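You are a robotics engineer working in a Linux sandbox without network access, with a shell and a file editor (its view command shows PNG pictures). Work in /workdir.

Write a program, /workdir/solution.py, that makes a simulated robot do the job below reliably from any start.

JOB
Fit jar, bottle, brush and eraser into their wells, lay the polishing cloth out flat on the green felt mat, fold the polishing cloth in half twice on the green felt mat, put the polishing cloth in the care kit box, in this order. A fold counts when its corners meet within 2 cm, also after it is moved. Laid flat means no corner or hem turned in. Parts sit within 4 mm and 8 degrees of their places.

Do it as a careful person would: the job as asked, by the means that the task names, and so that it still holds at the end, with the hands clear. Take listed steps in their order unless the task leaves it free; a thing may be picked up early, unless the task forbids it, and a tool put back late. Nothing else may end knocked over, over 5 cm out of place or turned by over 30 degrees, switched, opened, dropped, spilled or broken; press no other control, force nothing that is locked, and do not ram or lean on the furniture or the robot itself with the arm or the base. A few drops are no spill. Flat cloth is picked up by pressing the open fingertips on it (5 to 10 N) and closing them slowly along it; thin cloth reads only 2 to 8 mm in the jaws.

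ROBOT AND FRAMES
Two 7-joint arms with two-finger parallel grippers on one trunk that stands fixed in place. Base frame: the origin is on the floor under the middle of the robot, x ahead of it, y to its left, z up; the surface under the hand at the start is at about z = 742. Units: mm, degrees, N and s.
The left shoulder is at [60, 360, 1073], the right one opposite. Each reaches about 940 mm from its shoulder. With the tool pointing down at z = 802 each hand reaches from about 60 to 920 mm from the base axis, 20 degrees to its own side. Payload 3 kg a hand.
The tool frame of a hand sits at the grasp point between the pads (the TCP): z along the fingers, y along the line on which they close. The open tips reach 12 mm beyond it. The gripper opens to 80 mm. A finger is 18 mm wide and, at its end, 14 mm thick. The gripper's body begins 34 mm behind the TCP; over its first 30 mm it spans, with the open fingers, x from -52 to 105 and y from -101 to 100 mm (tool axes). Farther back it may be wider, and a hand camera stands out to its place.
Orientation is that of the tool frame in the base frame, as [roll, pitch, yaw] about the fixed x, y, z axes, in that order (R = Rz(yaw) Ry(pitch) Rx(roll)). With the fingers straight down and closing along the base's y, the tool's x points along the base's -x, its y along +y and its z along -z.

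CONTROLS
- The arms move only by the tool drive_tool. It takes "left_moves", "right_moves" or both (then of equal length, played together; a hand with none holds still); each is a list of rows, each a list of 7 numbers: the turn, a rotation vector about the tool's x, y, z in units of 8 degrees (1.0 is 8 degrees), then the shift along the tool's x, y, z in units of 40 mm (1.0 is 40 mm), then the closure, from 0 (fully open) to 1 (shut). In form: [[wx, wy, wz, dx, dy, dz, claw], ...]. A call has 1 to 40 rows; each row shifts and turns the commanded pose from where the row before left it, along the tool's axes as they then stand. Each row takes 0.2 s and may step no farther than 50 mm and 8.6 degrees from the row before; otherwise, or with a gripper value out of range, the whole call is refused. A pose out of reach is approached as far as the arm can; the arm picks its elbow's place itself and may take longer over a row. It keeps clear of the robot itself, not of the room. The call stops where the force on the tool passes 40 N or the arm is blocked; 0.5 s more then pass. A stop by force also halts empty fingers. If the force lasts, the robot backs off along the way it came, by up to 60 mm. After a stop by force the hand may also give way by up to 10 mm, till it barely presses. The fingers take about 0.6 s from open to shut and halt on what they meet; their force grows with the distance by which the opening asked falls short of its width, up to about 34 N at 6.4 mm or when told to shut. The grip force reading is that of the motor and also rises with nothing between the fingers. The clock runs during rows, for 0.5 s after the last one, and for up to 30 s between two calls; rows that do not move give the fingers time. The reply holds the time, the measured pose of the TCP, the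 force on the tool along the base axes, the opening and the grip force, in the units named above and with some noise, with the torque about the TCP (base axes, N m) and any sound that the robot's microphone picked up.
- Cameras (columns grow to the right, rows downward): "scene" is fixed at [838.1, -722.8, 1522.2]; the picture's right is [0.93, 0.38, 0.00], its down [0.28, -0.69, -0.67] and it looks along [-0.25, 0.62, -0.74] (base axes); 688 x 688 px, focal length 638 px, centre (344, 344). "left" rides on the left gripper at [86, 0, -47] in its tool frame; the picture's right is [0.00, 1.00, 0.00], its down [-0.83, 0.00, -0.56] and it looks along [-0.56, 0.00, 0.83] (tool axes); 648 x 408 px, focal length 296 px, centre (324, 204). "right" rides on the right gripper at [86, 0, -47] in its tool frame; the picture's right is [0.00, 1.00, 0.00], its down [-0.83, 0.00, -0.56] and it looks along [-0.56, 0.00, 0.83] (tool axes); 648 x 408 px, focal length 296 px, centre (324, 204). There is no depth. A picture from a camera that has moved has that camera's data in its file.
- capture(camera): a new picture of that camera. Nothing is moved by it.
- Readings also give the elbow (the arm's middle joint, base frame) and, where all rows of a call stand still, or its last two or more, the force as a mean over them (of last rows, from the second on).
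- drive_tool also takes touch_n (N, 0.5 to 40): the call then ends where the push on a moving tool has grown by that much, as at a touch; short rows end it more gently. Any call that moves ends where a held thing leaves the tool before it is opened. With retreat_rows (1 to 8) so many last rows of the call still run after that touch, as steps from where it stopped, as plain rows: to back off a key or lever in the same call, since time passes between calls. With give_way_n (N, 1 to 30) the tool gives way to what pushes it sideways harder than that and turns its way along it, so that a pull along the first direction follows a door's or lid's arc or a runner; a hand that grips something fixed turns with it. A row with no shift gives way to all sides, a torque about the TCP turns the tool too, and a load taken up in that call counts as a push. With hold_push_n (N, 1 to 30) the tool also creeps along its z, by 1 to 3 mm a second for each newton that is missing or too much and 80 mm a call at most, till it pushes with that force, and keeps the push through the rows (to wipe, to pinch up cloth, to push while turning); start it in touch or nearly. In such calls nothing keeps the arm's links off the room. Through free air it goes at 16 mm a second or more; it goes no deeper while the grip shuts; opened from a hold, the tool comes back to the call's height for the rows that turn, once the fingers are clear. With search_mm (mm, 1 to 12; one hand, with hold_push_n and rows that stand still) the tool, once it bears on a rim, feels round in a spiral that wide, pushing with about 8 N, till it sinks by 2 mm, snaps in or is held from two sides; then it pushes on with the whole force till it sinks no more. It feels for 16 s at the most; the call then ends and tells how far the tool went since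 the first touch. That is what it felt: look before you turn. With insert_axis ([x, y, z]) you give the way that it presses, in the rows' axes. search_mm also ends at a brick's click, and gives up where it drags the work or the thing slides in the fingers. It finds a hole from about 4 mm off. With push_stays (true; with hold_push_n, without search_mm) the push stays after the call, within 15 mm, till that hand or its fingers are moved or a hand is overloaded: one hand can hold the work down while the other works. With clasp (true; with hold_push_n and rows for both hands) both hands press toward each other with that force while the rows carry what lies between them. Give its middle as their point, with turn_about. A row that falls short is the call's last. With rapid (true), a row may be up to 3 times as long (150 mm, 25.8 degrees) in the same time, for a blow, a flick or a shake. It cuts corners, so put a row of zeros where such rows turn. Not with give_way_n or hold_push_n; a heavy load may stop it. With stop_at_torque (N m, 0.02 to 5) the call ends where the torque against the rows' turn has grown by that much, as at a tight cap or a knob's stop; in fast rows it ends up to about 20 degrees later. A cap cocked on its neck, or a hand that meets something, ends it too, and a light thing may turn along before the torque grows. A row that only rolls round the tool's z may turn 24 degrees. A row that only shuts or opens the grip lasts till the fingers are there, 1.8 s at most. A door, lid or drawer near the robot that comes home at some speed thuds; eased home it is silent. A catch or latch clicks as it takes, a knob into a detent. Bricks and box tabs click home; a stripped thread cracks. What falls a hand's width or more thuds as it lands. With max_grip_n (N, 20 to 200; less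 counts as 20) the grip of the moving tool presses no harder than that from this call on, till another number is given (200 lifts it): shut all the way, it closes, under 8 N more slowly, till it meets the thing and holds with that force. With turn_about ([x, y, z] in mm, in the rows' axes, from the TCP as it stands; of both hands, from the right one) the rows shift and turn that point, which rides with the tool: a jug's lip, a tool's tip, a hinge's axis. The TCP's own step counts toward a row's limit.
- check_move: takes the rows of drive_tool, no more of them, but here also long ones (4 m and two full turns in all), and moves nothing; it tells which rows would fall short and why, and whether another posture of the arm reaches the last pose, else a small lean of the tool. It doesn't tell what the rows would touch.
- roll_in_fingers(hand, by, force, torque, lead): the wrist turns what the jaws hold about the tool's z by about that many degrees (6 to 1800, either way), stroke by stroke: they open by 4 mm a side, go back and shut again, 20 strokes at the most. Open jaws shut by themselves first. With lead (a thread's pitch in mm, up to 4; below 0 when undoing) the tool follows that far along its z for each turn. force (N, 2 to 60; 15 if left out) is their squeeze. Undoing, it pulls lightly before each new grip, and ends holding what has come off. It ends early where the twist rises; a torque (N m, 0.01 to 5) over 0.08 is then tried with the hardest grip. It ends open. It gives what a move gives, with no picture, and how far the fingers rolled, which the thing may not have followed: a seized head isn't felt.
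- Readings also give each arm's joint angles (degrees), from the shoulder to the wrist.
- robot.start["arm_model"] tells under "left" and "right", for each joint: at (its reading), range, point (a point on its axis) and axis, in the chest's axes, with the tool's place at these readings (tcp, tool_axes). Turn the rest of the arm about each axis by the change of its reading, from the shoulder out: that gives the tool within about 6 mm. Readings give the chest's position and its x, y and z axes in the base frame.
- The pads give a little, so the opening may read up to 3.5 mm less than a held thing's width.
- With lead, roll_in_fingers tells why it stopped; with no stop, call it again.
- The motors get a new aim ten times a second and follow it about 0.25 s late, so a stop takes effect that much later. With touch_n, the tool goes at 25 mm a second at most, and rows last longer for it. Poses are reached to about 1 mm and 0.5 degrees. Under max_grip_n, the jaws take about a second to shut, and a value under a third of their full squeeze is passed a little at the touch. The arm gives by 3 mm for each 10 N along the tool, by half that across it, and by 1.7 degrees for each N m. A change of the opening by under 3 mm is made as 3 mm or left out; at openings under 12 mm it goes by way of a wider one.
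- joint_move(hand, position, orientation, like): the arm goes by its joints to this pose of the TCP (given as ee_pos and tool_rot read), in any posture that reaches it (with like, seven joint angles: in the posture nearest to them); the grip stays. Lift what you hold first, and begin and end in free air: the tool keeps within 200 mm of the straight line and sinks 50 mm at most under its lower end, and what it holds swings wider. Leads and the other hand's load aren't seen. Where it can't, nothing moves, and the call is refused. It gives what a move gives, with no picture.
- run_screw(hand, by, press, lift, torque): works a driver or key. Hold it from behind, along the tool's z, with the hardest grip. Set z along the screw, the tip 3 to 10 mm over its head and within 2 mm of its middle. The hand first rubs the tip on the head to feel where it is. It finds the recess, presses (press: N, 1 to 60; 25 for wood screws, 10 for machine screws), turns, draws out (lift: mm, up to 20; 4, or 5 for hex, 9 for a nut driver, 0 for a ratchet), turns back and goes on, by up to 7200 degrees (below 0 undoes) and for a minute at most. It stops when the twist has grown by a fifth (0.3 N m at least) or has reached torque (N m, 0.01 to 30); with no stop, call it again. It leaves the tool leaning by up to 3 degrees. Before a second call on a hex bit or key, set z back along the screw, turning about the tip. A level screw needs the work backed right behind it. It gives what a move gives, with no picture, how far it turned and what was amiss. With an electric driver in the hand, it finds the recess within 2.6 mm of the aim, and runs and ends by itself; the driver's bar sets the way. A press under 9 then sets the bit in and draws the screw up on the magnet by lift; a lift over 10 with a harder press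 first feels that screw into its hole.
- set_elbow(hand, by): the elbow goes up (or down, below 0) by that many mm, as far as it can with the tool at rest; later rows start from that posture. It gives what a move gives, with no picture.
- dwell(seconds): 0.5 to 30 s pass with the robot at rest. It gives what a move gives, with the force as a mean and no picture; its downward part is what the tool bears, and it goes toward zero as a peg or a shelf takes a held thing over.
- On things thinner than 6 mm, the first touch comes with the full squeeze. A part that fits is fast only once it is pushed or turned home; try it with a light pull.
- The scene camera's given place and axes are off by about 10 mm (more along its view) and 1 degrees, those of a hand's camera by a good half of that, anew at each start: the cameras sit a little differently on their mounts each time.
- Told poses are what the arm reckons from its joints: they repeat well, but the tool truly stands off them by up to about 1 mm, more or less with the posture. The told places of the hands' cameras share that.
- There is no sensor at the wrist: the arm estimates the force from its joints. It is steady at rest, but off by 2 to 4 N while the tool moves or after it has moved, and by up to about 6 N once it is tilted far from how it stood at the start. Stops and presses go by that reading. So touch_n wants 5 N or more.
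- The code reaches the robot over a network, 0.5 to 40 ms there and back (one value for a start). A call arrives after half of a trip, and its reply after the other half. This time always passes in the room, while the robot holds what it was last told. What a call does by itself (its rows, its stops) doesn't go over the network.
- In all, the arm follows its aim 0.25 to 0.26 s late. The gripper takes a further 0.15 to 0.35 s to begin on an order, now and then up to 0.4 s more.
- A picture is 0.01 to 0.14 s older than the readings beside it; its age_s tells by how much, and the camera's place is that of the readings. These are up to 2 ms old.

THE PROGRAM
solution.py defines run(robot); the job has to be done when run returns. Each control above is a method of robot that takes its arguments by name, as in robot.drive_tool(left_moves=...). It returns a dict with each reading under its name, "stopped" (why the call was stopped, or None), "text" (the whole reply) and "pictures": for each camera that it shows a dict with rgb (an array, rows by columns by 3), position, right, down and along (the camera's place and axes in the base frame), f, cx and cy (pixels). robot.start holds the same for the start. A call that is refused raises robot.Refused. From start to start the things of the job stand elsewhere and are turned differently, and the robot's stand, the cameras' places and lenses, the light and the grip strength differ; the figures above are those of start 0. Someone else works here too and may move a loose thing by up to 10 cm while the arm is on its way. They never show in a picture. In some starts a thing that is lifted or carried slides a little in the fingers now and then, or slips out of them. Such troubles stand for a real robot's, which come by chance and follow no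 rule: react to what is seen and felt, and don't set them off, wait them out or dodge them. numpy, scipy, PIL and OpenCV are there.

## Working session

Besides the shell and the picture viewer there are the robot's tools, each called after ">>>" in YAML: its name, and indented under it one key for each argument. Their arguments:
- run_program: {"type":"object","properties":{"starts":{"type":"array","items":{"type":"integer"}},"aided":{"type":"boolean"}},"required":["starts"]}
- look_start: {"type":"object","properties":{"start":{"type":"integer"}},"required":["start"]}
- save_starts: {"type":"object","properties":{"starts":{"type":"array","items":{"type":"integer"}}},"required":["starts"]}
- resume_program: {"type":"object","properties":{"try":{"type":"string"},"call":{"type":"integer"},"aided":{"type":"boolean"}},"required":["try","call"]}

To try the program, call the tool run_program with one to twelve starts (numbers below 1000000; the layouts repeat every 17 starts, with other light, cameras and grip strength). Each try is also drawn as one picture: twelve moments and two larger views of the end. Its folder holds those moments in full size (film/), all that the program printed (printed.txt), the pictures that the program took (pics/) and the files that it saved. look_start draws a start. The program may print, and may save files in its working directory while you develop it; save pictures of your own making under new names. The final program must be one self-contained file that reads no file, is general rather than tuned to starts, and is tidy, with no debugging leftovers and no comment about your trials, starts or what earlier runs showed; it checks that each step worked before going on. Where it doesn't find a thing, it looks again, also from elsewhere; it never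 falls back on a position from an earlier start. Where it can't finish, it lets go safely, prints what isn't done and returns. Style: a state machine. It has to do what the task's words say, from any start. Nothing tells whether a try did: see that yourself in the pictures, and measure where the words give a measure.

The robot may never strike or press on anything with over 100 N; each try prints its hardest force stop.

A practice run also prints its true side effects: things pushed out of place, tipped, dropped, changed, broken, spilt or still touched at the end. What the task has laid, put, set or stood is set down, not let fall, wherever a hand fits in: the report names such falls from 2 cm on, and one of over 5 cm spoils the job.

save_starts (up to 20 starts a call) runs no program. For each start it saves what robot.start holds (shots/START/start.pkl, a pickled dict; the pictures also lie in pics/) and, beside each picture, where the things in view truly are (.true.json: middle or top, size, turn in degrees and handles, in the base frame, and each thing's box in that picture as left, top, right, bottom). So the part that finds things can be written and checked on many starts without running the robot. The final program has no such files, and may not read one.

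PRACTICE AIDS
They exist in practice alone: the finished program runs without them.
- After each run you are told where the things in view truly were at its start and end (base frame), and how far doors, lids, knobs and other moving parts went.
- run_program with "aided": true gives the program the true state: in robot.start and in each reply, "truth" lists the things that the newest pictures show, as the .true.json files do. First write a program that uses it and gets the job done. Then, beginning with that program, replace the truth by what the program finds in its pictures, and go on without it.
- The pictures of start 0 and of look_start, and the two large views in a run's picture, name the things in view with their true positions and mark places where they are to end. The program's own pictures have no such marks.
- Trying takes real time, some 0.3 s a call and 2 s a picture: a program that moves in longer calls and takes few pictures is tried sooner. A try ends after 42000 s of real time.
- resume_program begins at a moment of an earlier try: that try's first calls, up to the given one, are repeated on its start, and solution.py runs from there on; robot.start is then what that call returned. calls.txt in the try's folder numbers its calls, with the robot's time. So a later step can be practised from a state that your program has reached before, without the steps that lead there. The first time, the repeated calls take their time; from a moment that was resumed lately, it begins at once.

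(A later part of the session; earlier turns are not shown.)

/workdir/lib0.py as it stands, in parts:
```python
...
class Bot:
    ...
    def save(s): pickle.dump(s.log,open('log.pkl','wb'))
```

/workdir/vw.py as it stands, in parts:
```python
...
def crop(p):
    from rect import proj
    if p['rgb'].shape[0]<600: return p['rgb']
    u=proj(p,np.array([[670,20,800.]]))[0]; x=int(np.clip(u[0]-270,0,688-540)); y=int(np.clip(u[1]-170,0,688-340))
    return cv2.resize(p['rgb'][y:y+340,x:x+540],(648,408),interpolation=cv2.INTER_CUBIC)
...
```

View /workdir/v_c.png

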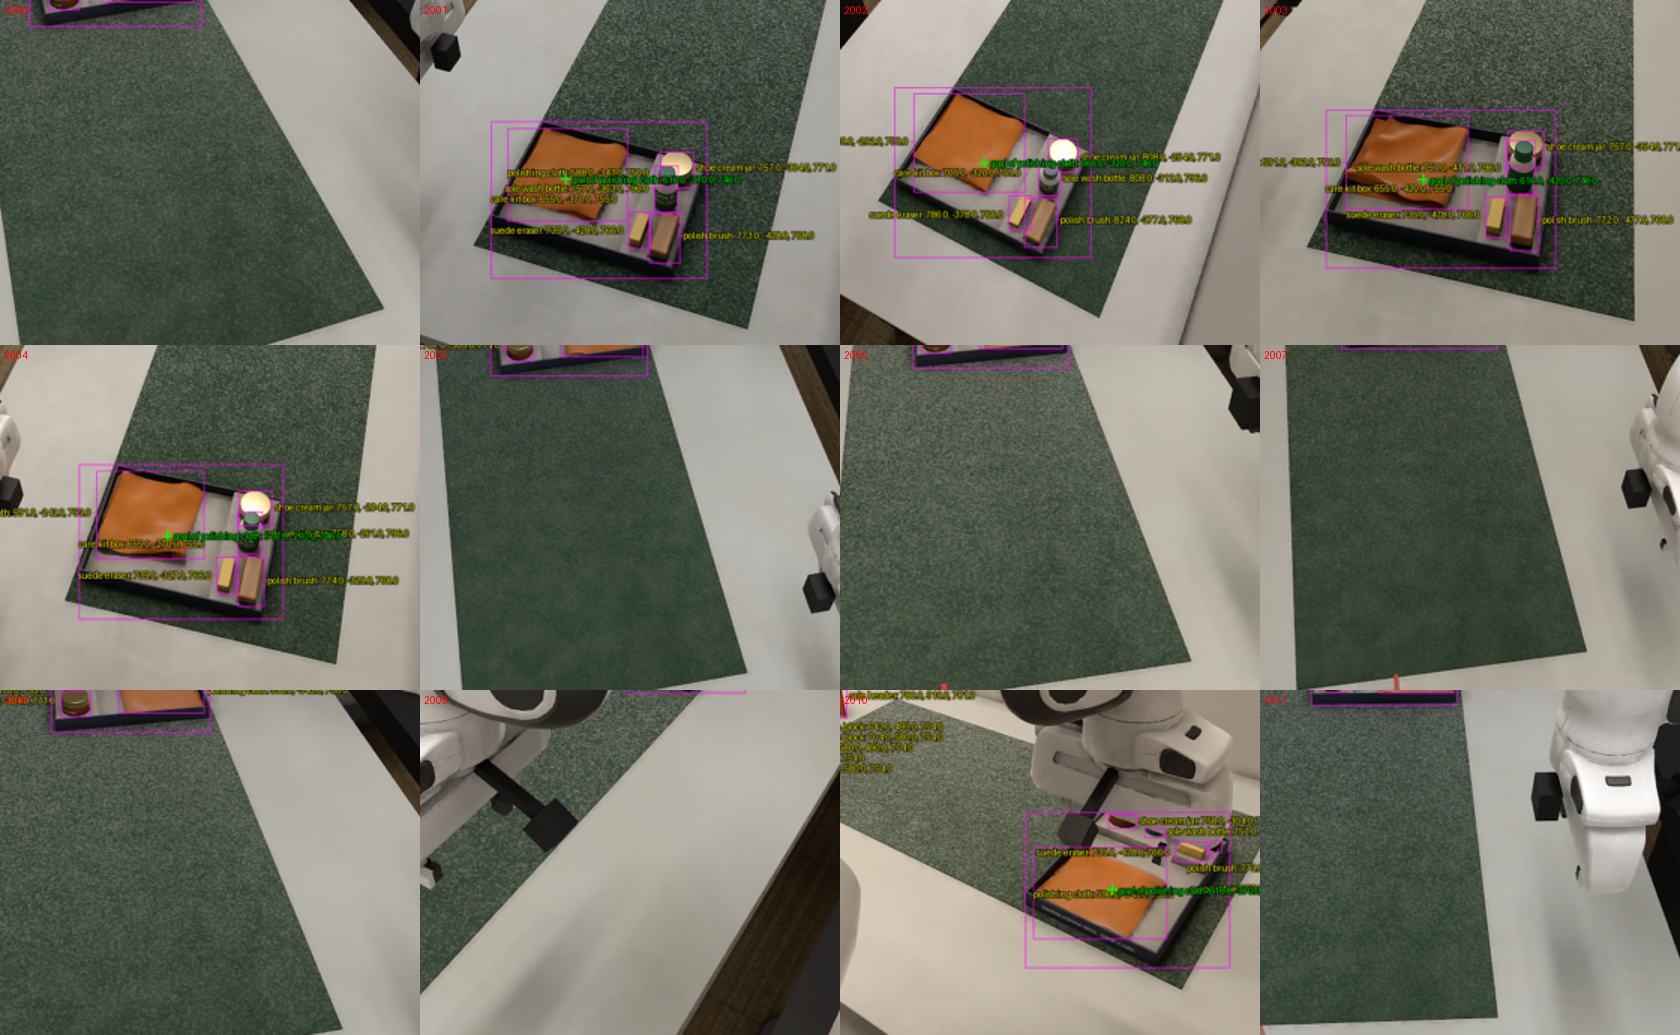

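View /workdir/v_d.png

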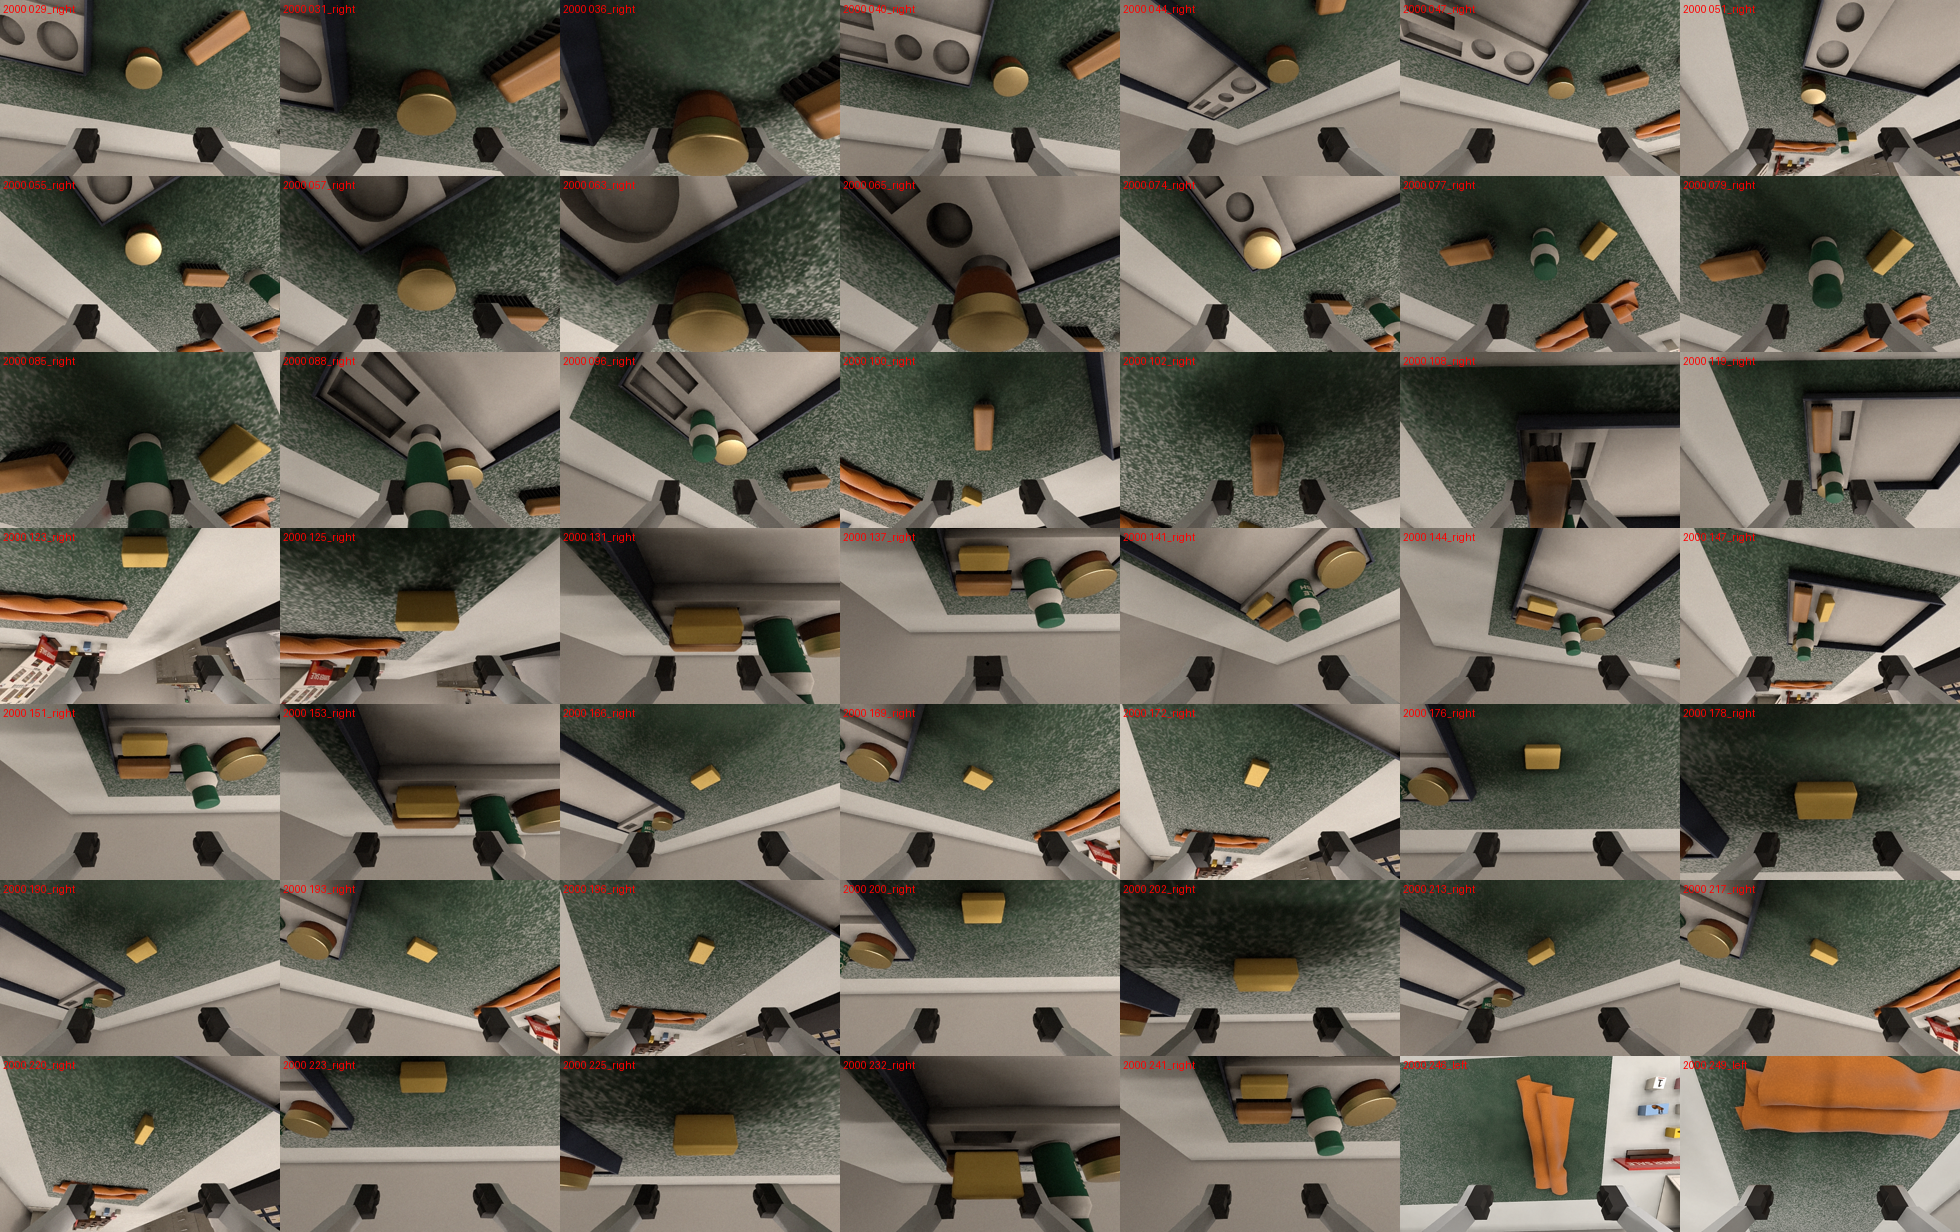

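View /workdir/v_e.png

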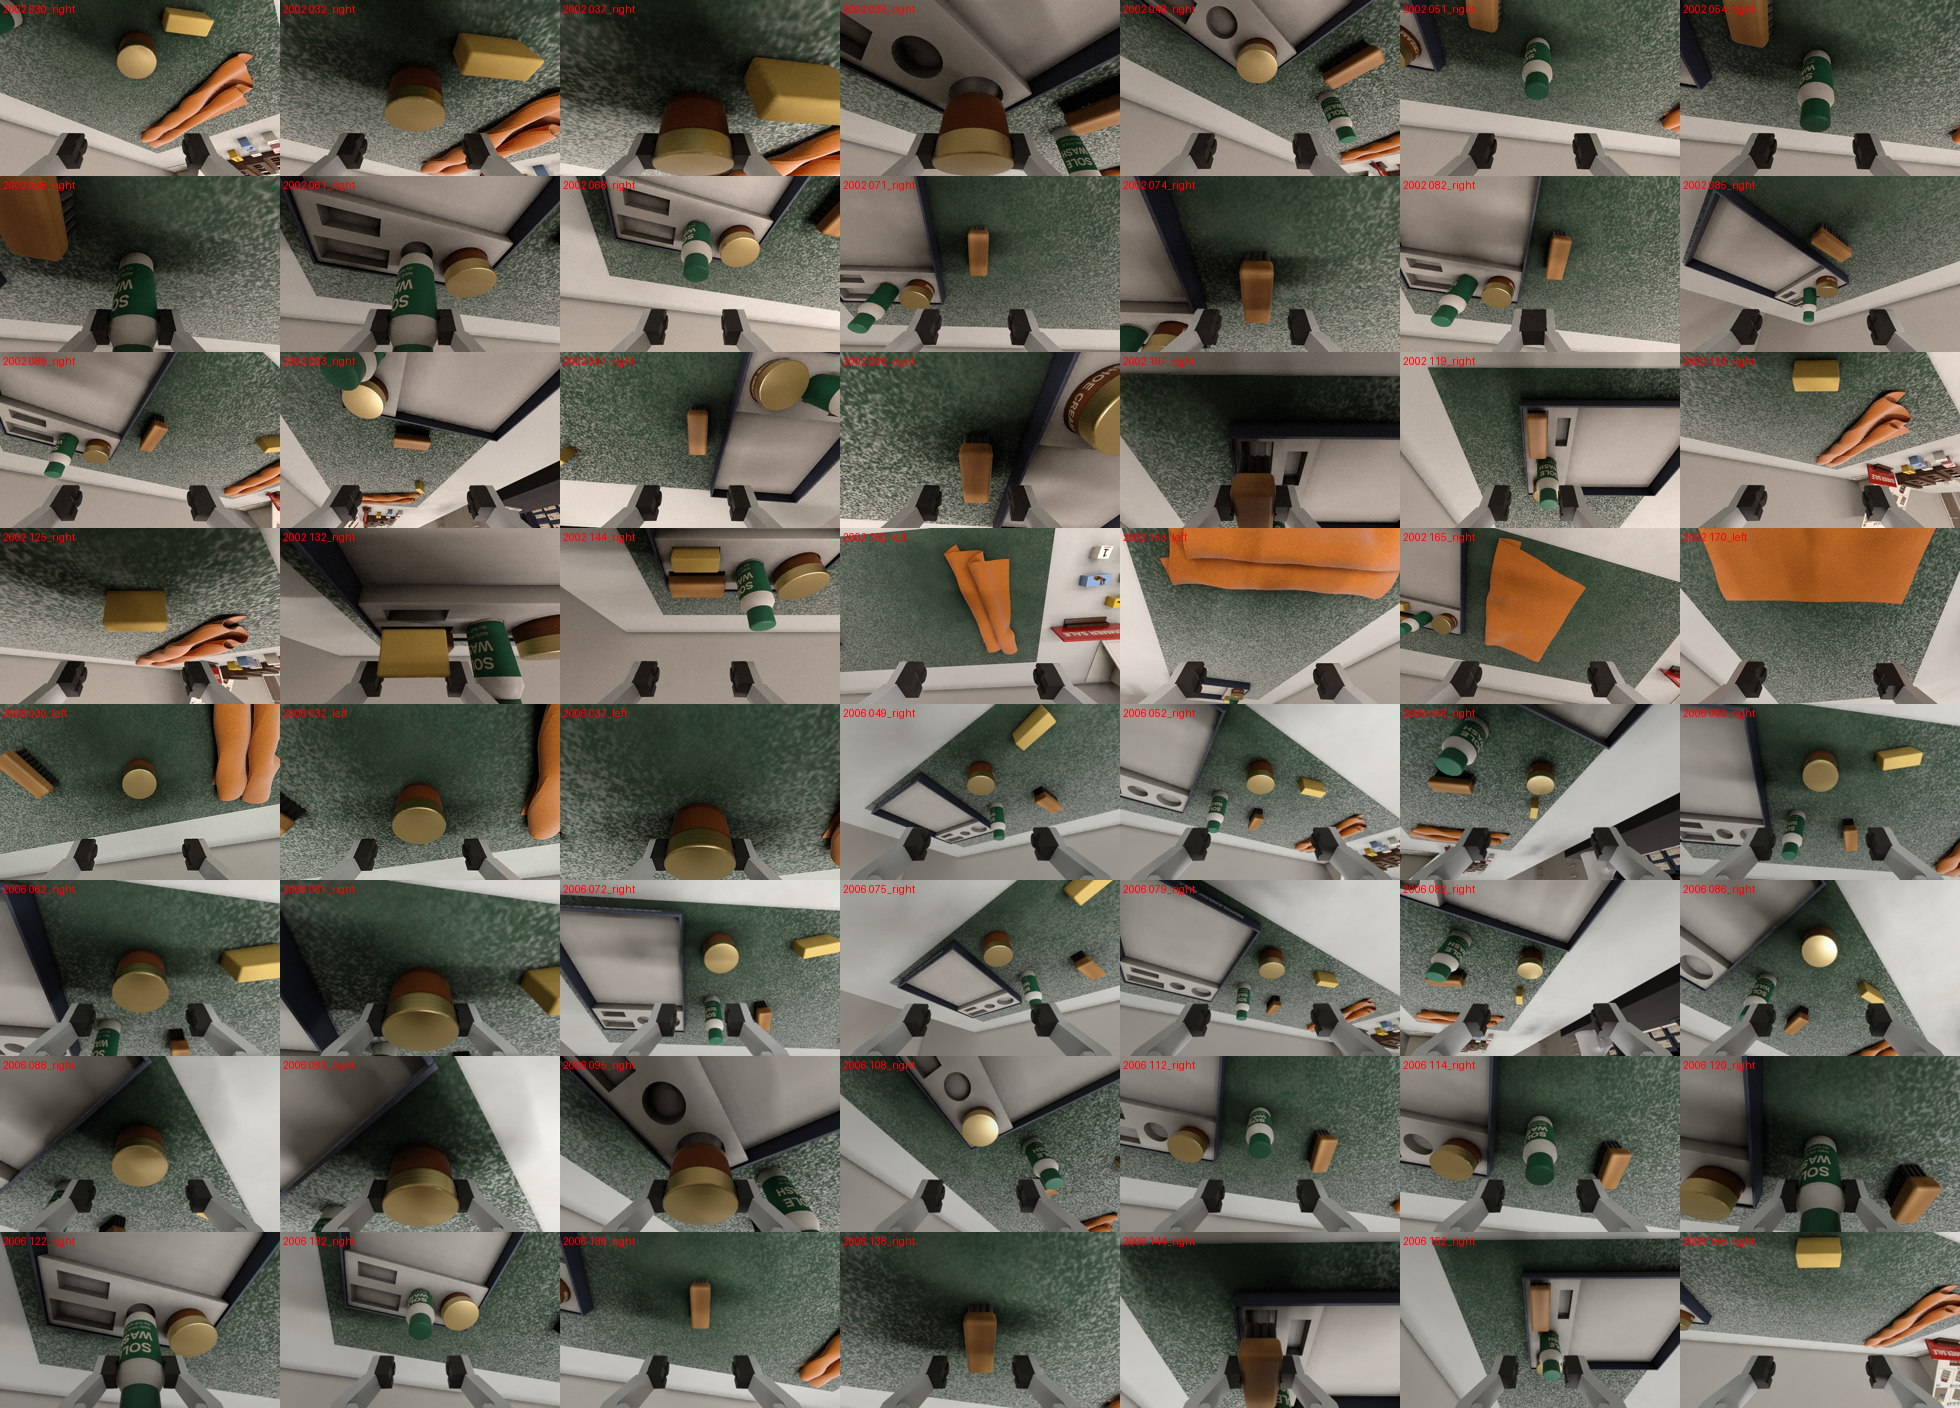

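View /workdir/v_f.png

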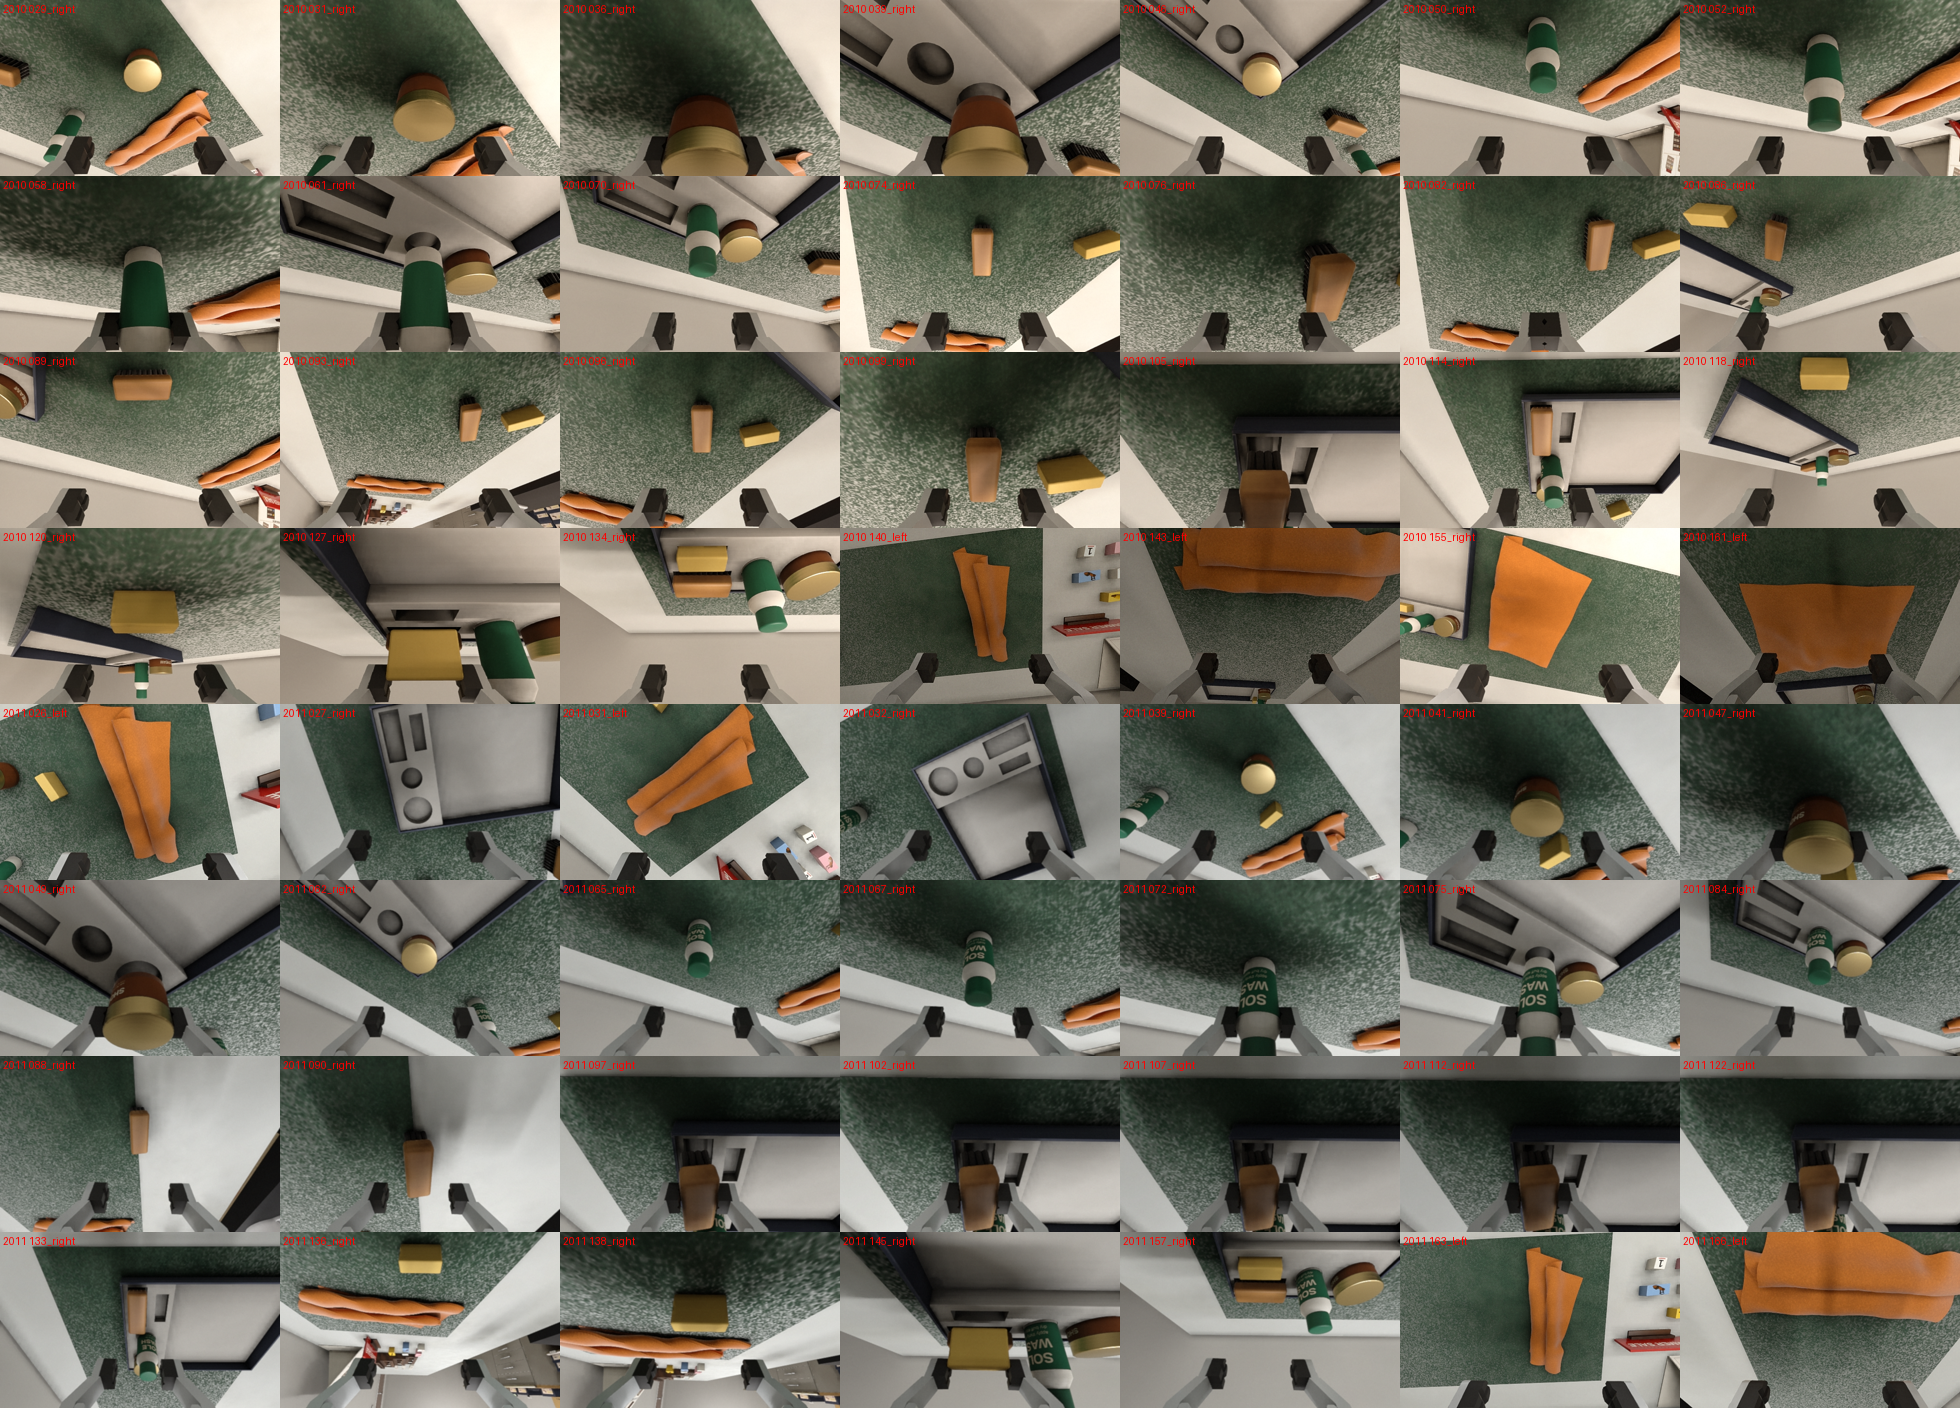

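View /workdir/v_g.png

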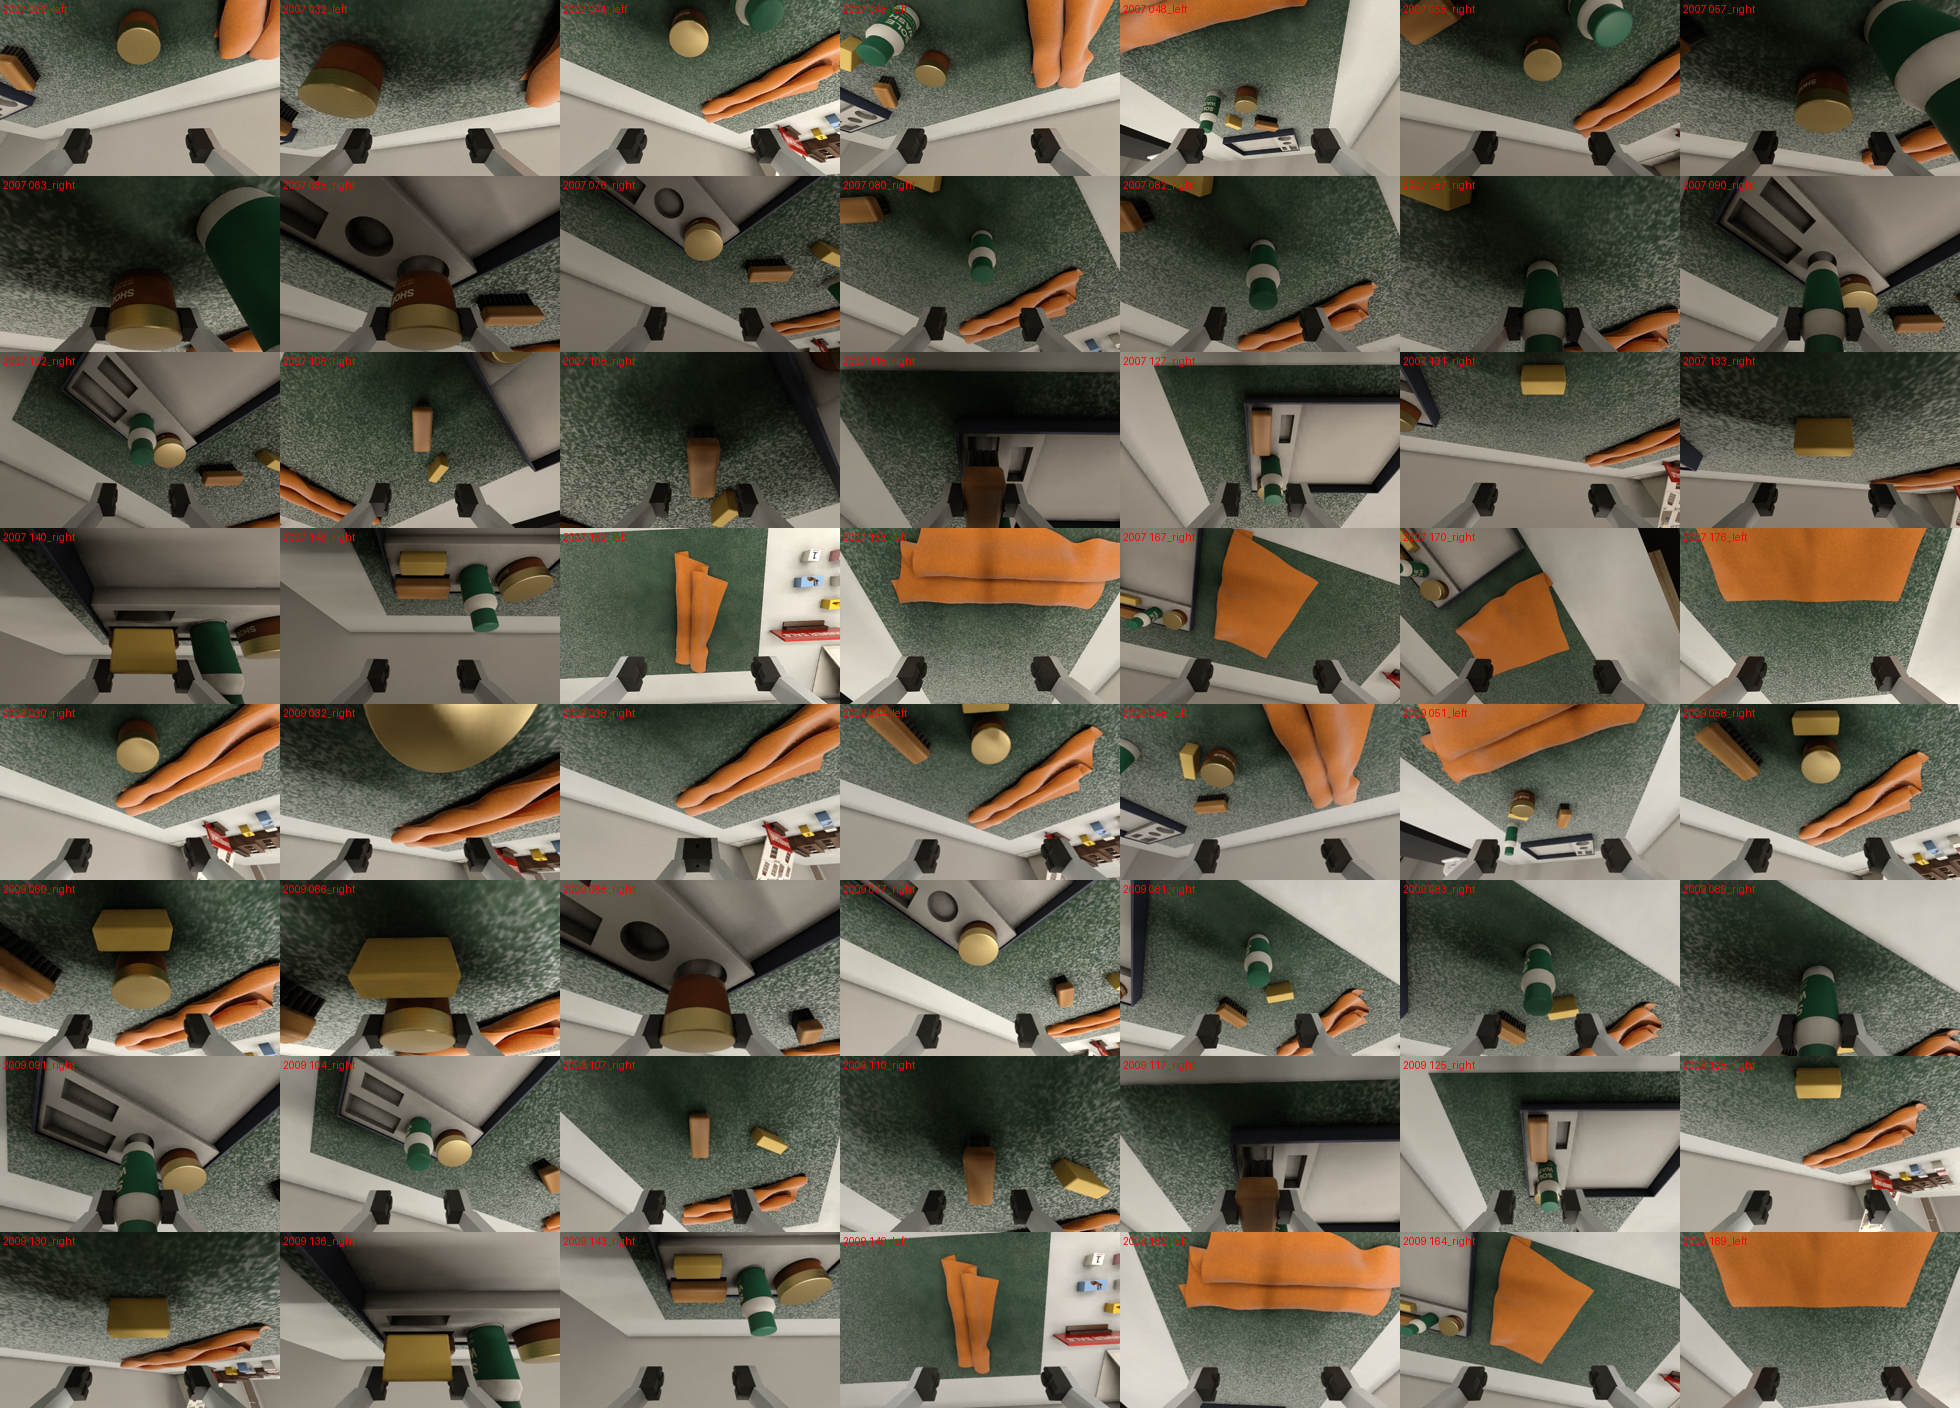

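```bash
cd /workdir && cmp solution.py runs/172_start2011/solution.py && echo "same as tested" && grep -nE "open\(|pickle|import os|truth|glob" solution.py; python3 - <<'E'
import glob
from PIL import Image, ImageDraw
o=Image.new('RGB',(480*4,300*3))
for i,s in enumerate(range(2000,2012)):
    m=Image.open(f'/workdir/runs/172_start{s}/film.png').convert('RGB').crop((640,600,1280,1000)).resize((480,300))
    ImageDraw.Draw(m).text((4,4),str(s),fill=(255,0,0)); o.paste(m,((i%4)*480,(i//4)*300))
o.save('/workdir/v_h.png')
E
```

```text
same as tested
```

View /workdir/v_h.png

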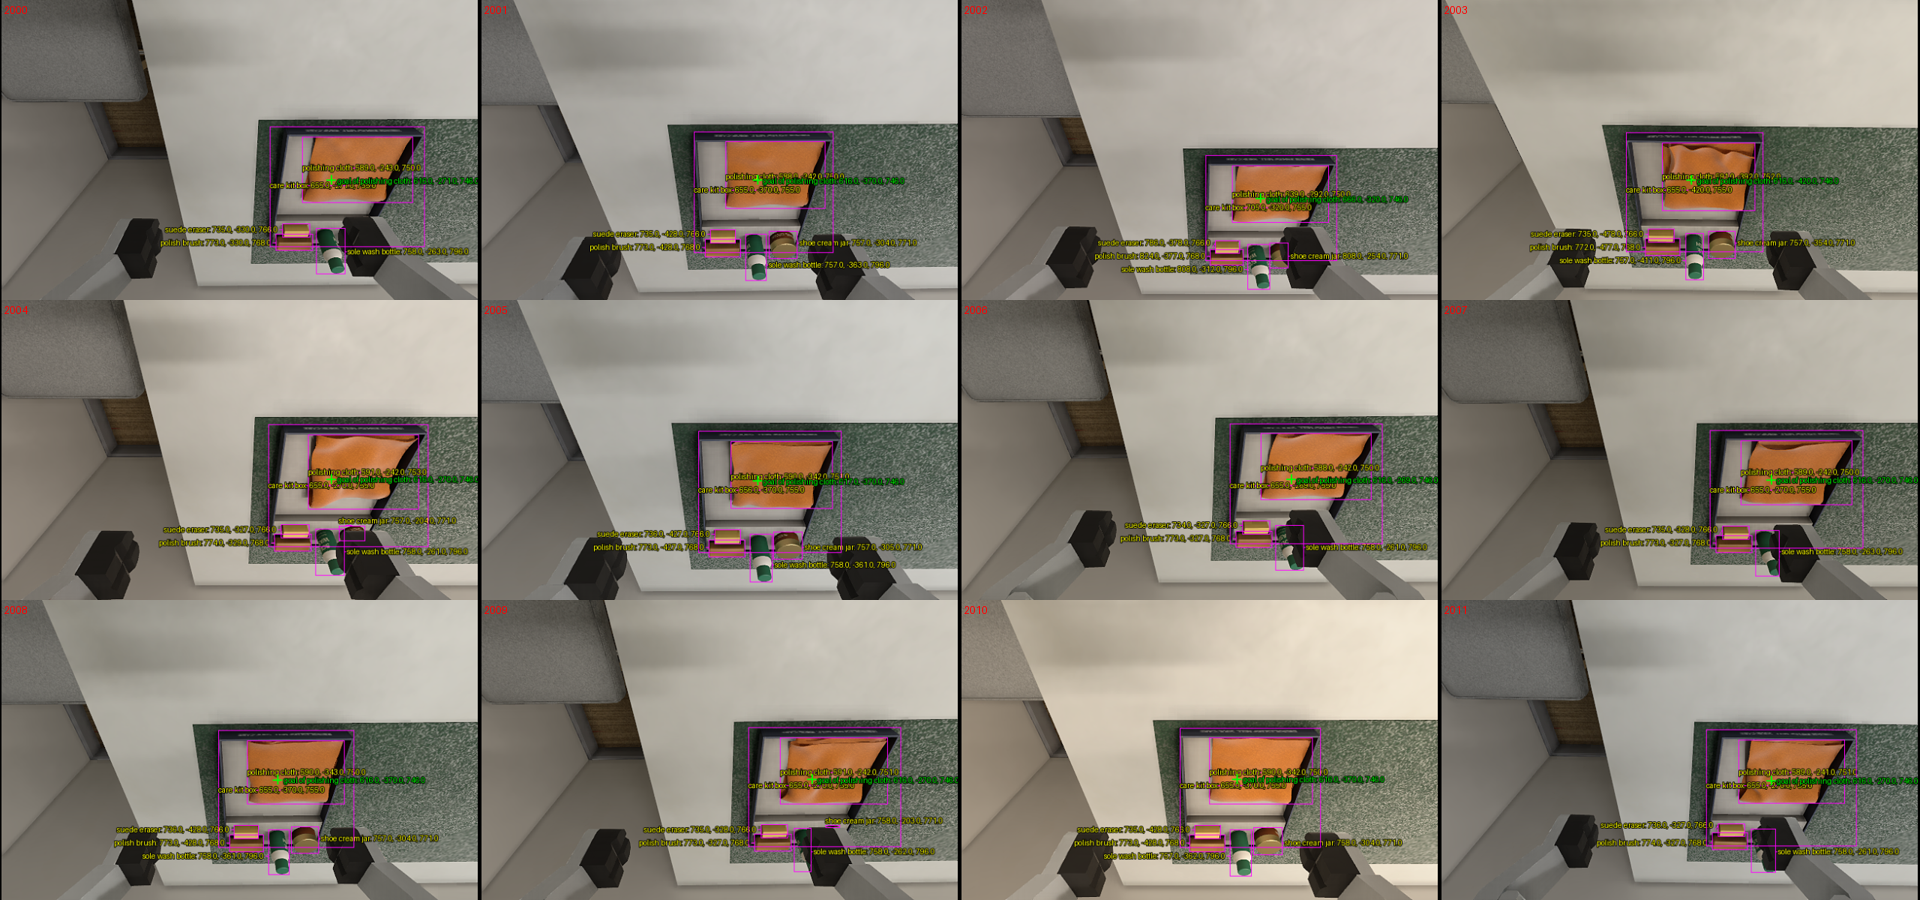

